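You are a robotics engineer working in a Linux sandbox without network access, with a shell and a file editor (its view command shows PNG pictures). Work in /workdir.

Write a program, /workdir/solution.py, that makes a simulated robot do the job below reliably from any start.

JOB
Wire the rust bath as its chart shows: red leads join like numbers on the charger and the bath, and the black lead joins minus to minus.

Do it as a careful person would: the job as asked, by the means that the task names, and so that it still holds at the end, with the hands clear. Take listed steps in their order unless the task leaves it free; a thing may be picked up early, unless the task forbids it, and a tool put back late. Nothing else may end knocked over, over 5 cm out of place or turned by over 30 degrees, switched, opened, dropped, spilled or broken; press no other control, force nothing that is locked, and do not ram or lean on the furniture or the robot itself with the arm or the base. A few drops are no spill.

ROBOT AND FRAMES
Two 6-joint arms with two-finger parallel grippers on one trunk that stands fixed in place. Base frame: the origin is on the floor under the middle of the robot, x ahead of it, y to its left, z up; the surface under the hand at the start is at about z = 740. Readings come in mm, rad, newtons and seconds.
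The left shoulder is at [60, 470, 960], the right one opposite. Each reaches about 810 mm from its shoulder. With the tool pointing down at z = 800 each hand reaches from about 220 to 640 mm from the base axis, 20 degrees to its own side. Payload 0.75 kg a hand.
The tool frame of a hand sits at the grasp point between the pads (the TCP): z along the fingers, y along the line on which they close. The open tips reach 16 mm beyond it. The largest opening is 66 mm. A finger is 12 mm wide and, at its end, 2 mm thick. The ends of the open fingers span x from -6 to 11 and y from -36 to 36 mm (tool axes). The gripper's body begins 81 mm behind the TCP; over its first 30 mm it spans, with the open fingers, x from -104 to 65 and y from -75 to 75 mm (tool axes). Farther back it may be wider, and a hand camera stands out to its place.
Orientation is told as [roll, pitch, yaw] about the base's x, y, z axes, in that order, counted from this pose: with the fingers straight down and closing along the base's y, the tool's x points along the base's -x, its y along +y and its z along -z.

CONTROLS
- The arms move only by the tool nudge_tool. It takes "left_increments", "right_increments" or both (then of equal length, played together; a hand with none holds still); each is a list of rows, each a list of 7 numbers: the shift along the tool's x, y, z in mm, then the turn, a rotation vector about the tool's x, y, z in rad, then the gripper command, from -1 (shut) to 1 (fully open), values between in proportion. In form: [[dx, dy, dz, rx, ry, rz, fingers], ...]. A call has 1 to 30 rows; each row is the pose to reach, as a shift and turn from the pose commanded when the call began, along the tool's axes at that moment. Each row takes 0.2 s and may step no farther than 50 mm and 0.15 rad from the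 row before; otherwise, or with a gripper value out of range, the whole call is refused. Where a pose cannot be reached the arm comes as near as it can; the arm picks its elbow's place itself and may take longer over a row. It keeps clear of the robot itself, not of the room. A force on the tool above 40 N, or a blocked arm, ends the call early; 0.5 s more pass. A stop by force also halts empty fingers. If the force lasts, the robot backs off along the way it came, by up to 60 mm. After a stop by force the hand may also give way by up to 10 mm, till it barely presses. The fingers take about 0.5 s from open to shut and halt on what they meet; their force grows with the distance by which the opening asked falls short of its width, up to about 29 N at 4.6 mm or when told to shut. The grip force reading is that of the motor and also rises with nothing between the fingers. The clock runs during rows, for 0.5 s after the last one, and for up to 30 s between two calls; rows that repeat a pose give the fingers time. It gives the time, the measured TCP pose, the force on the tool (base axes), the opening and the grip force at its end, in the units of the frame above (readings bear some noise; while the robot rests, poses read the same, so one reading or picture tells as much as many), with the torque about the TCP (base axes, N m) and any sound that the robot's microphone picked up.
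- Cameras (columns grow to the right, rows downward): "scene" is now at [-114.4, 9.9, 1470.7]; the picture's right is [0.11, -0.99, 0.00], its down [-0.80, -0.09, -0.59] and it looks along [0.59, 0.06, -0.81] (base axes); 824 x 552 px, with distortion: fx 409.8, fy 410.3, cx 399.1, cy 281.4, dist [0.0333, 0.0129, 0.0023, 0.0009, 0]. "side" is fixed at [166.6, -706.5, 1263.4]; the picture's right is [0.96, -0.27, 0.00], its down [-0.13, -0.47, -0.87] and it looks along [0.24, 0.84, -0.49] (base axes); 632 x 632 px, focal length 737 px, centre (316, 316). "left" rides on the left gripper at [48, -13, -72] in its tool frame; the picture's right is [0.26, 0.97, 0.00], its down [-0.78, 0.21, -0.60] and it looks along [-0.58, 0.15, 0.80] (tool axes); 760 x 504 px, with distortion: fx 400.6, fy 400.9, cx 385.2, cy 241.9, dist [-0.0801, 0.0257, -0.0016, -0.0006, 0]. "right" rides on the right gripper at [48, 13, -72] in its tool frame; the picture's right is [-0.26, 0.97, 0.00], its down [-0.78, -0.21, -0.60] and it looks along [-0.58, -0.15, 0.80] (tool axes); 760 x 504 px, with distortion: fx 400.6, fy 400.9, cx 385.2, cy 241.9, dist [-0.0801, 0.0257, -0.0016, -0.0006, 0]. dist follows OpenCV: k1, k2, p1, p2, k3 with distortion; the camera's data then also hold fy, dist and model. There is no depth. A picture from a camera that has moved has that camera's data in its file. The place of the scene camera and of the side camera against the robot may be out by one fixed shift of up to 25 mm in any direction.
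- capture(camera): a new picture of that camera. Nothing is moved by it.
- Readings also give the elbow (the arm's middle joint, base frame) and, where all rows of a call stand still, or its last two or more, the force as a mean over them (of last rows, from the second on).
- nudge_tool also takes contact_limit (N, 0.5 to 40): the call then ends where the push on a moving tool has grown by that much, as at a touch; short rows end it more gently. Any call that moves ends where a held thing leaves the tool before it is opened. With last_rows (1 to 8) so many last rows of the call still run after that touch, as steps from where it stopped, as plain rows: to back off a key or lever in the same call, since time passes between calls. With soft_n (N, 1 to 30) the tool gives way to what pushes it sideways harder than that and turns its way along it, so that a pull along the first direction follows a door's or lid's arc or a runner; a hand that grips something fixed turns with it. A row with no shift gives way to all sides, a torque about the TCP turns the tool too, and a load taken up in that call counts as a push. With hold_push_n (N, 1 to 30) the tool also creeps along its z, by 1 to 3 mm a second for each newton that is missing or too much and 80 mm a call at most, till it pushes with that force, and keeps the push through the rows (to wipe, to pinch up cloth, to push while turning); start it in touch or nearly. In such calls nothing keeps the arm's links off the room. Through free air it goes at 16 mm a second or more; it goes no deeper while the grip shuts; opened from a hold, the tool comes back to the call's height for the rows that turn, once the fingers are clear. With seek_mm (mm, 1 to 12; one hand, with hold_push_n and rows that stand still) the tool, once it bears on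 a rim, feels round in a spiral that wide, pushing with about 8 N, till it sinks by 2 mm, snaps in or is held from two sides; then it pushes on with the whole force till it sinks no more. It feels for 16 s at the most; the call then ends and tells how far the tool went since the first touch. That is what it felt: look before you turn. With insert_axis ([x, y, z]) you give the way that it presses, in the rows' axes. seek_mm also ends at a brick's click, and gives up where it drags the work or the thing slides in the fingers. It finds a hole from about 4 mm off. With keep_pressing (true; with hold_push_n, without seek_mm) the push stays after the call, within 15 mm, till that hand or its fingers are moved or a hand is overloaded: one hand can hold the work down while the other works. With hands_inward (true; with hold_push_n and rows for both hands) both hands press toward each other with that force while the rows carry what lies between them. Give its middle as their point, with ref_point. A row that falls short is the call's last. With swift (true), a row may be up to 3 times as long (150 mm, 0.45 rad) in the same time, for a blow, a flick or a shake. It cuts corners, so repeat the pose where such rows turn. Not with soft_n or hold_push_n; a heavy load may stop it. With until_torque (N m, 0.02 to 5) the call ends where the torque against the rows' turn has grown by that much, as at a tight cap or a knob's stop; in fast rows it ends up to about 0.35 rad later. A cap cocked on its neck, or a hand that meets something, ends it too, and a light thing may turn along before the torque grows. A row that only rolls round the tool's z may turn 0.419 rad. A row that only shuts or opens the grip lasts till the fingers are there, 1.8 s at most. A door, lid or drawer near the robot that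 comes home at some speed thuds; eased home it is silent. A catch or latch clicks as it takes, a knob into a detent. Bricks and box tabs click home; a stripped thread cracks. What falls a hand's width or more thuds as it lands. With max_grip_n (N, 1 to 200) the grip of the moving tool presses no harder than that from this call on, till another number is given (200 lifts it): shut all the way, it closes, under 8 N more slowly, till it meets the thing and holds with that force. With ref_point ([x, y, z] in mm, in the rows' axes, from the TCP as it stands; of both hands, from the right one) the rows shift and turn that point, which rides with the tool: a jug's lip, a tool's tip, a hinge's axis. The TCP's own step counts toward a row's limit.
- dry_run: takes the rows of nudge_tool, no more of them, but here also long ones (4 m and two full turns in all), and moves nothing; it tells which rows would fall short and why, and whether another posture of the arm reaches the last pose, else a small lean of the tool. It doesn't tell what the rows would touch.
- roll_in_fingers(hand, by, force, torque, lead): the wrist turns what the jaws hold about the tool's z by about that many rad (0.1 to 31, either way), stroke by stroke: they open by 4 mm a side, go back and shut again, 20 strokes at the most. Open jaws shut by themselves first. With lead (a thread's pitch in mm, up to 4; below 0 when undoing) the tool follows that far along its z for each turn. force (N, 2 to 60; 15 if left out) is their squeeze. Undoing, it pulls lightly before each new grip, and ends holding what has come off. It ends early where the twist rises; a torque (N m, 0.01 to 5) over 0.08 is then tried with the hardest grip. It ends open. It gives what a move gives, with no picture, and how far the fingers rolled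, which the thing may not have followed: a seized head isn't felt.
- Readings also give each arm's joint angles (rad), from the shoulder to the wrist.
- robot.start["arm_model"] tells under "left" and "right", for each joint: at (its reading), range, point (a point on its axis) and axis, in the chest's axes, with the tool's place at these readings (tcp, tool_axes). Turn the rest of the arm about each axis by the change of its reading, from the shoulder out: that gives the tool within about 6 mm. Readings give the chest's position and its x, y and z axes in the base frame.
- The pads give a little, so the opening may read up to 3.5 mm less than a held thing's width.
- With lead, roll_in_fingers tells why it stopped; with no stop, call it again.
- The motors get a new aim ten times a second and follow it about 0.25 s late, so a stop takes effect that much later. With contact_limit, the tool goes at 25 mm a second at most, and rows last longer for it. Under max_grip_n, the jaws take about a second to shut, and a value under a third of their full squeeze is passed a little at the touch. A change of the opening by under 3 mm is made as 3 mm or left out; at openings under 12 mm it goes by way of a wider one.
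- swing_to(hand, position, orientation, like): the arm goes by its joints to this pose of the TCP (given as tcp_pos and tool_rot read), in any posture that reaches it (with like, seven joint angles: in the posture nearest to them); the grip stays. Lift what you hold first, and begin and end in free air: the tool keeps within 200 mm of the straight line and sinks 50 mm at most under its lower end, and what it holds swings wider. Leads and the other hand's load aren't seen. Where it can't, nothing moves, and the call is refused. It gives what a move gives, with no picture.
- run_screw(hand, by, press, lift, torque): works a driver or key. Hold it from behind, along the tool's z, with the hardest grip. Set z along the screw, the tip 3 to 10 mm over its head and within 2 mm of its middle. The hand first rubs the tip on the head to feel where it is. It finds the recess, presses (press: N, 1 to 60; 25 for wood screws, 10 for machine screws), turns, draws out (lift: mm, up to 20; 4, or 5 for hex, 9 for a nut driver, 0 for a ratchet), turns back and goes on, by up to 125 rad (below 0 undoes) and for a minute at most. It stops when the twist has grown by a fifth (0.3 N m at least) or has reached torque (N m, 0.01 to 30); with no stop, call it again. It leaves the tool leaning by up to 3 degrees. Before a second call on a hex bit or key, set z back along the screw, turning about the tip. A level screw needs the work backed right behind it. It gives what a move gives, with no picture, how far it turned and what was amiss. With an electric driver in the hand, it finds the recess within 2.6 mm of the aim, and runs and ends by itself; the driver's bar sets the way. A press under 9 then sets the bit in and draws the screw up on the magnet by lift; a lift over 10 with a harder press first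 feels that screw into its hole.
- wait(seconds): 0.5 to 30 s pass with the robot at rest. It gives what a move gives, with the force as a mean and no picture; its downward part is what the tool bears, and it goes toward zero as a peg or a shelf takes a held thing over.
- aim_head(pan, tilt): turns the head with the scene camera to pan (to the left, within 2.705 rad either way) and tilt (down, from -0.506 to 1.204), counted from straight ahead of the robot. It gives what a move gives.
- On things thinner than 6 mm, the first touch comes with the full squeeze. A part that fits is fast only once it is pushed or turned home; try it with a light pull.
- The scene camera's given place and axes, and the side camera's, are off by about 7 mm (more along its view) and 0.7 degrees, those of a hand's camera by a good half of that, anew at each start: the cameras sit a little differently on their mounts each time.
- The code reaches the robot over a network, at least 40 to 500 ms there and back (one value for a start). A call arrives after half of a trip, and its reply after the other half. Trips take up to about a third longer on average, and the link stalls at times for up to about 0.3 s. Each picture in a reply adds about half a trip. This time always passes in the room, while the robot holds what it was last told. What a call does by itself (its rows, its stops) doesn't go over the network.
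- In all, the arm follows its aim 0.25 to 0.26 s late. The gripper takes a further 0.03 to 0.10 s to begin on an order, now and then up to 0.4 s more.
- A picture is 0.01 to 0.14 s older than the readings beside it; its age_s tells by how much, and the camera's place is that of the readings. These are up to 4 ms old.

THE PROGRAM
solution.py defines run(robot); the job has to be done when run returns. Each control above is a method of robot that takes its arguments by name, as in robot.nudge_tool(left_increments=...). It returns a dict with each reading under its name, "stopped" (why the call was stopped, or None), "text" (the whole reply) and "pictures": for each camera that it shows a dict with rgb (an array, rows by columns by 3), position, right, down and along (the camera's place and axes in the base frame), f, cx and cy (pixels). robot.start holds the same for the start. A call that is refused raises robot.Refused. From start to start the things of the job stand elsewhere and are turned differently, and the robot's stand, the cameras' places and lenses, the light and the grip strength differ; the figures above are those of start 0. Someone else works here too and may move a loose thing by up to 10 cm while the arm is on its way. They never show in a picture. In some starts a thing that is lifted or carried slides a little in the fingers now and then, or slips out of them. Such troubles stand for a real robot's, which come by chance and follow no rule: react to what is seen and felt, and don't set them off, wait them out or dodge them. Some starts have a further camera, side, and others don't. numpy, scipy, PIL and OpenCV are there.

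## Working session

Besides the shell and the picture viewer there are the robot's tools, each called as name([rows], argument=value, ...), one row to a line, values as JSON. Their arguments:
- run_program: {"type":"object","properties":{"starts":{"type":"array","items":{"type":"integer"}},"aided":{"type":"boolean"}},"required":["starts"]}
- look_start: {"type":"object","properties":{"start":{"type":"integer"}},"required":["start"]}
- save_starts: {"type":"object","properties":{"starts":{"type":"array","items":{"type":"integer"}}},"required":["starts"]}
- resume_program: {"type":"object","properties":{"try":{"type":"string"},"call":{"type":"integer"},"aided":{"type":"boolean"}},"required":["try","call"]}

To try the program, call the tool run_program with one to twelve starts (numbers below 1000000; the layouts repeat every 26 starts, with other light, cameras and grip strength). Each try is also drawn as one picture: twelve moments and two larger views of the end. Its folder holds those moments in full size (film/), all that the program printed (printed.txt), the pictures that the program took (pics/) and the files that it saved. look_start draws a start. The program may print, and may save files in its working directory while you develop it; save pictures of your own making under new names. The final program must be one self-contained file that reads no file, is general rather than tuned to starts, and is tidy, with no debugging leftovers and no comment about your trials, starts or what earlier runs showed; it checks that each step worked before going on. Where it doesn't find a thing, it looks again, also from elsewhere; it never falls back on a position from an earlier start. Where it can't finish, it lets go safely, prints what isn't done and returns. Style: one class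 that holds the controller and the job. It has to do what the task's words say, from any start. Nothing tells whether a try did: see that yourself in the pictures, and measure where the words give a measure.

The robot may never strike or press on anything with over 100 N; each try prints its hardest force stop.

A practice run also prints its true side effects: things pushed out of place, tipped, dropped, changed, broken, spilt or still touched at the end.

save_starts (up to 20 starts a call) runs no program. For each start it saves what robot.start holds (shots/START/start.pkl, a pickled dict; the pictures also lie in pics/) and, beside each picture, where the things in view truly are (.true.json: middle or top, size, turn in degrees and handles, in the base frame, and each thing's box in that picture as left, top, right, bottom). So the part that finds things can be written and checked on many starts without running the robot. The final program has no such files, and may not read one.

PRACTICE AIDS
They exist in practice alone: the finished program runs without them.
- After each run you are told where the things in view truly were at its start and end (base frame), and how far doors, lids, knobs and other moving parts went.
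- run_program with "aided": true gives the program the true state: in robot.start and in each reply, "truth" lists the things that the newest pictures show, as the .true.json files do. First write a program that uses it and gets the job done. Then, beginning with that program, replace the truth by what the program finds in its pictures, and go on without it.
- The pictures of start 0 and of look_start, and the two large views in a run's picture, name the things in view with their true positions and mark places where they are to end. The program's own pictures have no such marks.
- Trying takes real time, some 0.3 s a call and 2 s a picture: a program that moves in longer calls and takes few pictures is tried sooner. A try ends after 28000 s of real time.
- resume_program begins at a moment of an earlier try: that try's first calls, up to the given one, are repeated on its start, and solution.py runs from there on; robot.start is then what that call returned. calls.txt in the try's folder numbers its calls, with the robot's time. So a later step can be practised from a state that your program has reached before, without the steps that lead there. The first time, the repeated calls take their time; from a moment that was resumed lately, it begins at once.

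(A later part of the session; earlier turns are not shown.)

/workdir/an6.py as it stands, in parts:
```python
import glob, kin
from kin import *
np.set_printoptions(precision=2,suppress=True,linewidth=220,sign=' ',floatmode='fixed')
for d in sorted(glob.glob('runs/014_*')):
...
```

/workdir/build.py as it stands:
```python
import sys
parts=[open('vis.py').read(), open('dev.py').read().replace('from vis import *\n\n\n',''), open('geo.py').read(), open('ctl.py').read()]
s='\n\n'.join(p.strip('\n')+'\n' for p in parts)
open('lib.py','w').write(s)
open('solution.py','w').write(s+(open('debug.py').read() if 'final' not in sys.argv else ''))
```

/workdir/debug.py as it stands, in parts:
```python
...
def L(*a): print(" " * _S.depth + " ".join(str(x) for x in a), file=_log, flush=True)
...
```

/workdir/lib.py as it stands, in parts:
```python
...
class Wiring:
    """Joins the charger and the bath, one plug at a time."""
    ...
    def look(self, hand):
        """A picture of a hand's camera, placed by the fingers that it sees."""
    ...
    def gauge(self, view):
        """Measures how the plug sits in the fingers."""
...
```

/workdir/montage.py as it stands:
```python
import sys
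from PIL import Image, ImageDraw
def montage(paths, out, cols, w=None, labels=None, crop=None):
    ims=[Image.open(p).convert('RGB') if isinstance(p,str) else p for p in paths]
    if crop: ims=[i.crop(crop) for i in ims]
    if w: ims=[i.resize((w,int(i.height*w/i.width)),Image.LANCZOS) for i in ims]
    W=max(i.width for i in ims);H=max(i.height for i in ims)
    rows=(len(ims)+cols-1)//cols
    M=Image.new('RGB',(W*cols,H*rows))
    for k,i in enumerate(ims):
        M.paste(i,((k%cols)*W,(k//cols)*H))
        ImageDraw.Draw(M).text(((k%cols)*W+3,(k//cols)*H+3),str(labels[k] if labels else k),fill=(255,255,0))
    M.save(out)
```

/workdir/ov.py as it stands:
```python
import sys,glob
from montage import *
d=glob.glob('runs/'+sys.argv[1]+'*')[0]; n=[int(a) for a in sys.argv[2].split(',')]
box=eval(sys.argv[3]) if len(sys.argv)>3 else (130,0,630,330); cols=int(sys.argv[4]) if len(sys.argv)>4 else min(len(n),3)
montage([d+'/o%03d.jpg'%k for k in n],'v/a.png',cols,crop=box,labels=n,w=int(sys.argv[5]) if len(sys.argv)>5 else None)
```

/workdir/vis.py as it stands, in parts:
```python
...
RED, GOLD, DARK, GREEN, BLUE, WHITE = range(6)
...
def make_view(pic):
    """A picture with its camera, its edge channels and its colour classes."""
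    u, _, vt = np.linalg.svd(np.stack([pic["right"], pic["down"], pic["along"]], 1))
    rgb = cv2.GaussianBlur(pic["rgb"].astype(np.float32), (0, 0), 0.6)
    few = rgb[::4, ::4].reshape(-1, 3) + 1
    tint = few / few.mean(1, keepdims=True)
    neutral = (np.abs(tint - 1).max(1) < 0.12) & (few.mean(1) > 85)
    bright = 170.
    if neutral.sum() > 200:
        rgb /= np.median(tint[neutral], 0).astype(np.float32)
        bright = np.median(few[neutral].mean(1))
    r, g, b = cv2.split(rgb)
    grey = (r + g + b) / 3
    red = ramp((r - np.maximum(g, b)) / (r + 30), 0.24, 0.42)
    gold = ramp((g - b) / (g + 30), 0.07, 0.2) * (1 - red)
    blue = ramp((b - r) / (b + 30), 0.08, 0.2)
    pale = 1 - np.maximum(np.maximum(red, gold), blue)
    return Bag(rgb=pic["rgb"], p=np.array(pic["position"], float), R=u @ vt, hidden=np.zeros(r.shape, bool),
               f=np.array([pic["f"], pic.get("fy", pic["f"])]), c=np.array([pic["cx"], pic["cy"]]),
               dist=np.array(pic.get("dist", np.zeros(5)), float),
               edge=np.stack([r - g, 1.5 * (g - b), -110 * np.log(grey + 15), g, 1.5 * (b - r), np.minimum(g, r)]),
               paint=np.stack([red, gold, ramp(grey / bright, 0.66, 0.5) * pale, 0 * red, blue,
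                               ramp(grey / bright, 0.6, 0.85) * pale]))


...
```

View /workdir/v/a.png

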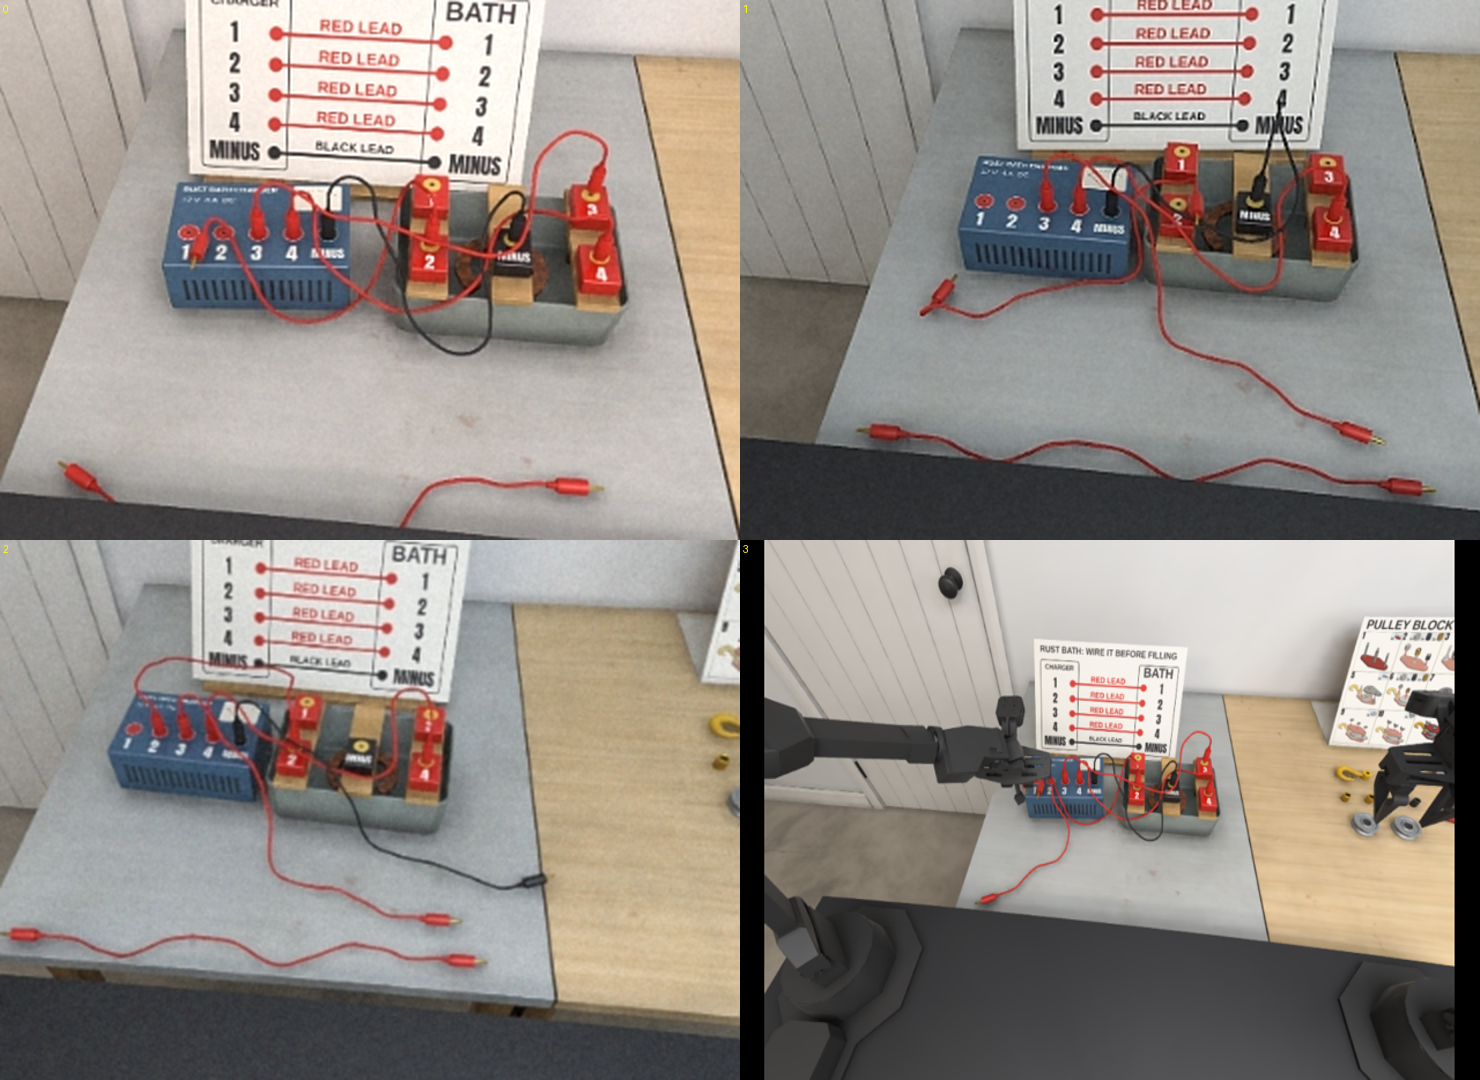

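```bash
cd /workdir && cat > rep.py <<'EOF'
import re,json,pickle,numpy as np
from PIL import Image
def load(d,n,cam):
    f='%s/pics/%03d_%s'%(d,n+1,cam); j=json.load(open(f+'.json')); j['rgb']=np.array(Image.open(f+'.png').convert('RGB')); return j
def events(d):
    w={'l':66.,'r':66.}; L=open(d+'/log.txt').read().split('\n')
    for i,l in enumerate(L):
        m=re.match(r' *#(\d+) t\d+ ([lr]) .* w ([\d.]+)',l)
        if m: w[m[2]]=float(m[3])
        m=re.match(r' *#(\d+) pic (left|right)',l)
        if m: yield int(m[1]),m[2],w[m[2][0]],l,L[i+1],L[i-1]
EOF
cat > t7.py <<'EOF'
import sys
from lib import *
from rep import *
np.set_printoptions(precision=1,suppress=True,linewidth=200)
class Fake:
    def capture(s,camera): return {'pictures':{camera:s.pic}}
E=[]
for st in (0,6,20):
    d='runs/011_start%d'%st; F=Fake(); F.start=pickle.load(open('shots/%d/start.pkl'%st,'rb')); W=Wiring(F); W.last=dict(W.last); first=None;k=0
    for n,h,w,l,nxt,prev in events(d):
        g='gauge' in nxt
        if not g and (W.mount[h].quality>=.9): first=None; continue
        if 'hold_push' in prev: continue
        F.pic=load(d,n,h); W.last[h+'_grip_width']=w; v=W.look(h)
        if not g: first=None; continue
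        z=float(re.search(r'true \[[^,]*,[^,]*, ([\d.]+)',l)[1]); tilt=int(re.search(r'tilt (\d+)',l)[1])
        if first is None:
            line=open(d+'/log.txt').read().split(l)[1].split('\n')[2]; sl=float(line.split('slant')[1])
            if not 40<sl<65: continue
            col=DARK if 'plugK' in open(d+'/log.txt').read().split(l)[0].split('take ')[-1][:20] else RED
            W.held=Bag(hand=h,plug=Bag(colour=col),p=np.array([1.,0,12]),axis=np.array([.78,0,.63]))
            q=W.gauge(v); first=(W.held.p,W.held.axis); s0=np.degrees(np.arctan2(first[1][0],first[1][2])); print('\n',st,n,h[0],'RGK'[col],'%.2f'%q,first[0],'%.1f'%s0,end=' |')
        else:
            W.held.p,W.held.axis=first; q=W.gauge(v); s=np.degrees(np.arctan2(W.held.axis[0],W.held.axis[2]))-s0
            dt=W.held.p+30.5*W.held.axis-first[0]-30.5*first[1]; print(' %.2f %+.1f %+.1f'%(q,s,dt[2]),end=' |'); E.append((s,dt[2]))
print('\n',np.sqrt((np.array(E)**2).mean(0)),np.median(np.abs(E),0))
EOF
python3 build.py; python3 t7.py | tail -1
python3 - <<'EOF'
s=open('vis.py').read()
s=s.replace("edge=np.stack([r - g, 1.5 * (g - b), -110","edge=np.stack([220 * (r - g) / (r + g + 20), 330 * (g - b) / (g + b + 20), -110")
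open('vis.py','w').write(s)
EOF
python3 build.py; python3 t7.py
```

```text
Traceback (most recent call last):
  File "/workdir/t7.py", line 14, in <module>
    F.pic=load(d,n,h); W.last[h+'_grip_width']=w; v=W.look(h)
          ~~~~^^^^^^^
  File "/workdir/rep.py", line 4, in load
    f='%s/pics/%03d_%s'%(d,n+1,cam); j=json.load(open(f+'.json')); j['rgb']=np.array(Image.open(f+'.png').convert('RGB')); return j
                                                 ~~~~^^^^^^^^^^^
FileNotFoundError: [Errno 2] No such file or directory: 'runs/011_start0/pics/008_right.json'
Traceback (most recent call last):
  File "/workdir/t7.py", line 14, in <module>
    F.pic=load(d,n,h); W.last[h+'_grip_width']=w; v=W.look(h)
          ~~~~^^^^^^^
  File "/workdir/rep.py", line 4, in load
    f='%s/pics/%03d_%s'%(d,n+1,cam); j=json.load(open(f+'.json')); j['rgb']=np.array(Image.open(f+'.png').convert('RGB')); return j
                                                 ~~~~^^^^^^^^^^^
FileNotFoundError: [Errno 2] No such file or directory: 'runs/011_start0/pics/008_right.json'
```

```bash
cd /workdir && ls runs/011_start0/pics | grep png | head -14 | tr '\n' ' '; ls runs/011_start0/pics | grep -c png;  grep -c pic runs/011_start0/log.txt; head -c 600 runs/011_start0/pics/000_left.json
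```

```text
000_left.png 000_right.png 000_scene.png 000_side.png 005_scene.png 009_right.png 011_right.png 016_right.png 021_right.png 033_scene.png 037_right.png 041_right.png 045_right.png 050_right.png 112
108
{"position": [223.8, 86.8, 1155.6], "right": [-0.2548, 0.9669, 0.0114], "down": [0.779, 0.1983, 0.5949], "along": [0.5729, 0.1605, -0.8038], "f": 400.6, "cx": 385.2, "cy": 241.9, "fy": 400.9, "dist": [-0.0801, 0.0257, -0.0016, -0.0006, 0], "model": "radial", "age_s": 0.027}
```

```bash
cd /workdir && python3 - <<'EOF'
s=open('rep.py').read()
s=s.replace("""    f='%s/pics/%03d_%s'%(d,n+1,cam);""","""    import glob
    ns=[int(m) for m in re.findall(r'#(\\d+) pic',open(d+'/log.txt').read())]
    f=sorted(x for x in glob.glob(d+'/pics/*.png') if not x.split('/')[-1].startswith('000'))[ns.index(n)][:-4];""")
open('rep.py','w').write(s)
s=open('vis.py').read()
open('vis_new.py','w').write(s)
open('vis.py','w').write(s.replace("edge=np.stack([220 * (r - g) / (r + g + 20), 330 * (g - b) / (g + b + 20), -110","edge=np.stack([r - g, 1.5 * (g - b), -110"))
EOF
python3 build.py; python3 t7.py | tail -1; mv vis_new.py vis.py; python3 build.py; python3 t7.py
```

```text
 [3.8 3.1] [0.5 0.5]

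 0 41 r R 0.95 [-0.1 -0.5 13.2] 50.4 | 0.88 +0.4 -1.9 | 0.80 +8.5 -4.6 | 0.90 +1.4 -0.2 |
 0 106 l R 0.90 [ 1.   0.5 14.6] 52.3 | 0.09 -8.6 +12.7 | 0.09 -24.0 +7.4 | 0.08 +17.5 -15.9 |
 0 155 l R 0.94 [ 2.1  0.4 14.7] 52.3 | 0.85 +2.1 -0.9 | 0.92 +3.1 -0.8 | 0.89 +3.6 -1.0 |
 0 220 r R 0.97 [-0.1 -0.5 14. ] 51.9 | 0.92 +0.9 -1.0 | 0.94 +0.9 -0.6 | 0.83 -4.2 +1.2 |
 0 258 l K 0.93 [ 2.4  0.3 13.8] 51.7 | 0.85 +0.9 +0.3 | 0.86 +0.9 -0.0 | 0.83 +0.0 -1.5 |
 0 311 r K 0.95 [ 0.3 -0.4 12.5] 51.8 | 0.82 +0.8 -0.3 | 0.91 +2.1 -0.8 | 0.91 +0.5 -0.1 |
 0 347 l R 0.95 [ 1.9  0.4 14.3] 52.5 | 0.82 -0.7 +0.6 | 0.89 +1.0 +0.0 | 0.91 +0.7 +0.0 |
 0 381 r R 0.99 [-1.5 -0.5 12.9] 52.4 | 0.86 -0.1 -2.1 | 0.88 -0.0 -0.4 | 0.79 +0.3 -0.7 |
 0 452 l R 0.87 [-0.5  0.5 12.3] 52.5 | 0.88 -0.5 +0.0 |
 6 45 r R 0.95 [ 1.8 -0.3 16.4] 53.3 | 0.85 -0.4 -1.4 | 0.84 +1.9 +0.4 | 0.80 +0.6 -0.7 |
 6 118 l R 0.90 [-1.9  0.4 11.8] 56.2 | 0.88 +0.1 -0.3 | 0.94 +0.8 +0.0 | 0.90 +0.6 -0.0 |
 6 160 l R 0.96 [-1.2  0.4 10.9] 54.9 | 0.93 -0.1 -0.4 | 0.91 +0.8 -0.5 | 0.86 +0.7 -0.5 |
 6 204 r R 0.92 [ 2.7 -0.4 15.7] 53.7 | 0.77 +1.3 -1.9 | 0.93 +0.9 -0.0 | 0.91 +1.0 -0.0 |
 6 252 l K 0.92 [ 1.1  0.3 11.5] 54.8 | 0.86 +0.2 -0.3 | 0.89 +0.5 -0.7 | 0.91 +0.6 -0.6 |
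 6 297 r K 0.96 [ 0.7 -0.4 13.8] 52.9 | 0.87 -0.5 -0.5 | 0.91 +0.6 -0.3 | 0.75 -0.7 +0.4 |
 6 342 l R 0.98 [-2.5  0.4 10.2] 53.8 | 0.89 -0.1 +0.1 | 0.92 +0.8 -0.6 | 0.93 +1.0 -0.7 |
 6 382 r R 0.93 [ 1.8 -0.3 14.8] 53.3 | 0.76 -0.2 -1.6 |
 20 56 l R 0.91 [ 2.2  0.3 13.9] 53.9 | 0.83 -1.6 +0.7 | 0.86 +0.9 +2.0 | 0.84 +0.5 +2.2 |
 20 104 l R 0.95 [ 0.8  0.5 14.4] 55.0 | 0.85 +1.9 -1.1 | 0.88 +1.5 -0.5 | 0.83 +0.6 +0.2 |
 20 182 l R 1.03 [ 1.8  0.4 13.4] 51.1 | 0.85 -0.6 -0.6 | 0.93 +0.8 -0.9 | 0.91 +0.5 -0.6 |
 20 230 r R 0.90 [ 0.8 -0.6 16. ] 60.4 | 0.85 +1.0 -0.9 | 0.91 +0.8 +0.2 | 0.93 +1.3 -0.2 |
 20 276 r K 0.94 [ 0.1 -0.5 13.6] 54.8 | 0.85 -0.1 -0.2 | 0.92 +0.8 -0.6 | 0.89 +0.9 -0.2 |
 20 325 l K 0.90 [-3.6  0.4  9.2] 49.8 | 0.84 +0.5 +0.2 | 0.82 +0.2 +0.3 | 0.82 +0.5 +0.3 |
 20 368 l R 0.95 [-0.9  0.5 12. ] 50.7 | 0.91 -0.8 +0.2 | 0.85 +0.8 -0.6 | 0.89 +0.6 -0.1 |
 20 435 r R 0.95 [ 1.4 -0.6 14.6] 59.3 | 0.93 +0.4 -0.2 |
 [4.  2.8] [0.8 0.5]
```

```bash
cd /workdir && awk '/#106 pic/,/#130 /' runs/011_start0/log.txt | sed 's/\["[a-z]* joints allow[^"]*"\]//' | cut -c1-130 | head -16; python3 ov.py 011_start0 $(awk '/#106 pic/,/#130 /' runs/011_start0/log.txt | grep -o "#[0-9]* pic" | tr -d '#pic ' | head -2 | paste -sd,) "(0,0,760,504)" 2 600
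```

```text
    #106 pic left true [397.0, 333.0, 829.0] tilt 90 yaw 156.0
  gauge view
   = 0.84 p [ 1.8  0.2 12.9] slant 51.3
  mount [(array([ 3.2,  0.7, -0.6]), np.float64(0.97)), (array([ 5.8,  0.1, -6.6]), np.float64(0.95))] offset [array([13.9,  4.6, 
 insert charger 2
    #107 t161 l 20 [ -7.    6.3 -95.1] -> [369.6 255.7 911.5] F [ 3. -3. -1.] w 13.6  
    #108 t162 l 1 [ 3.9 -2.  -0.8] -> [365.6 252.7 914.8] F [ 2. -2.  1.] w 13.6  
    #109 t163 l 2 [ -4.3 -63.7   8.7] -> [375.7 196.  911.5] F [-2.  4.  0.] w 13.6  
    #110 t164 l 2 [-40.5  -6.3  26.1] -> [421.6 192.6 908.6] F [-3.  2. -0.] w 13.6  
    #111 pic left true [424.0, 195.0, 889.0] tilt 100 yaw -105.0
  gauge view
   = 0.08 p [ 1.5  0.1 20. ] slant 43.6
    dev charger [523.8 165.7 821.4] [-1.2 -0.3  1.3] d [0.9 2.2 1.5] score 0.79
    #112 t166 l 2 [-9.7  2.6 31.9] -> [451.3 194.5 892.6] F [1. 0. 2.] w 13.6  
    #113 t166 l 1 [8.  3.8 1.1] -> [447.5 196.9 886.1] F [ 0. -1. -0.] w 13.6  
    #114 pic left true [453.0, 201.0, 867.0] tilt 87 yaw -85.0
```

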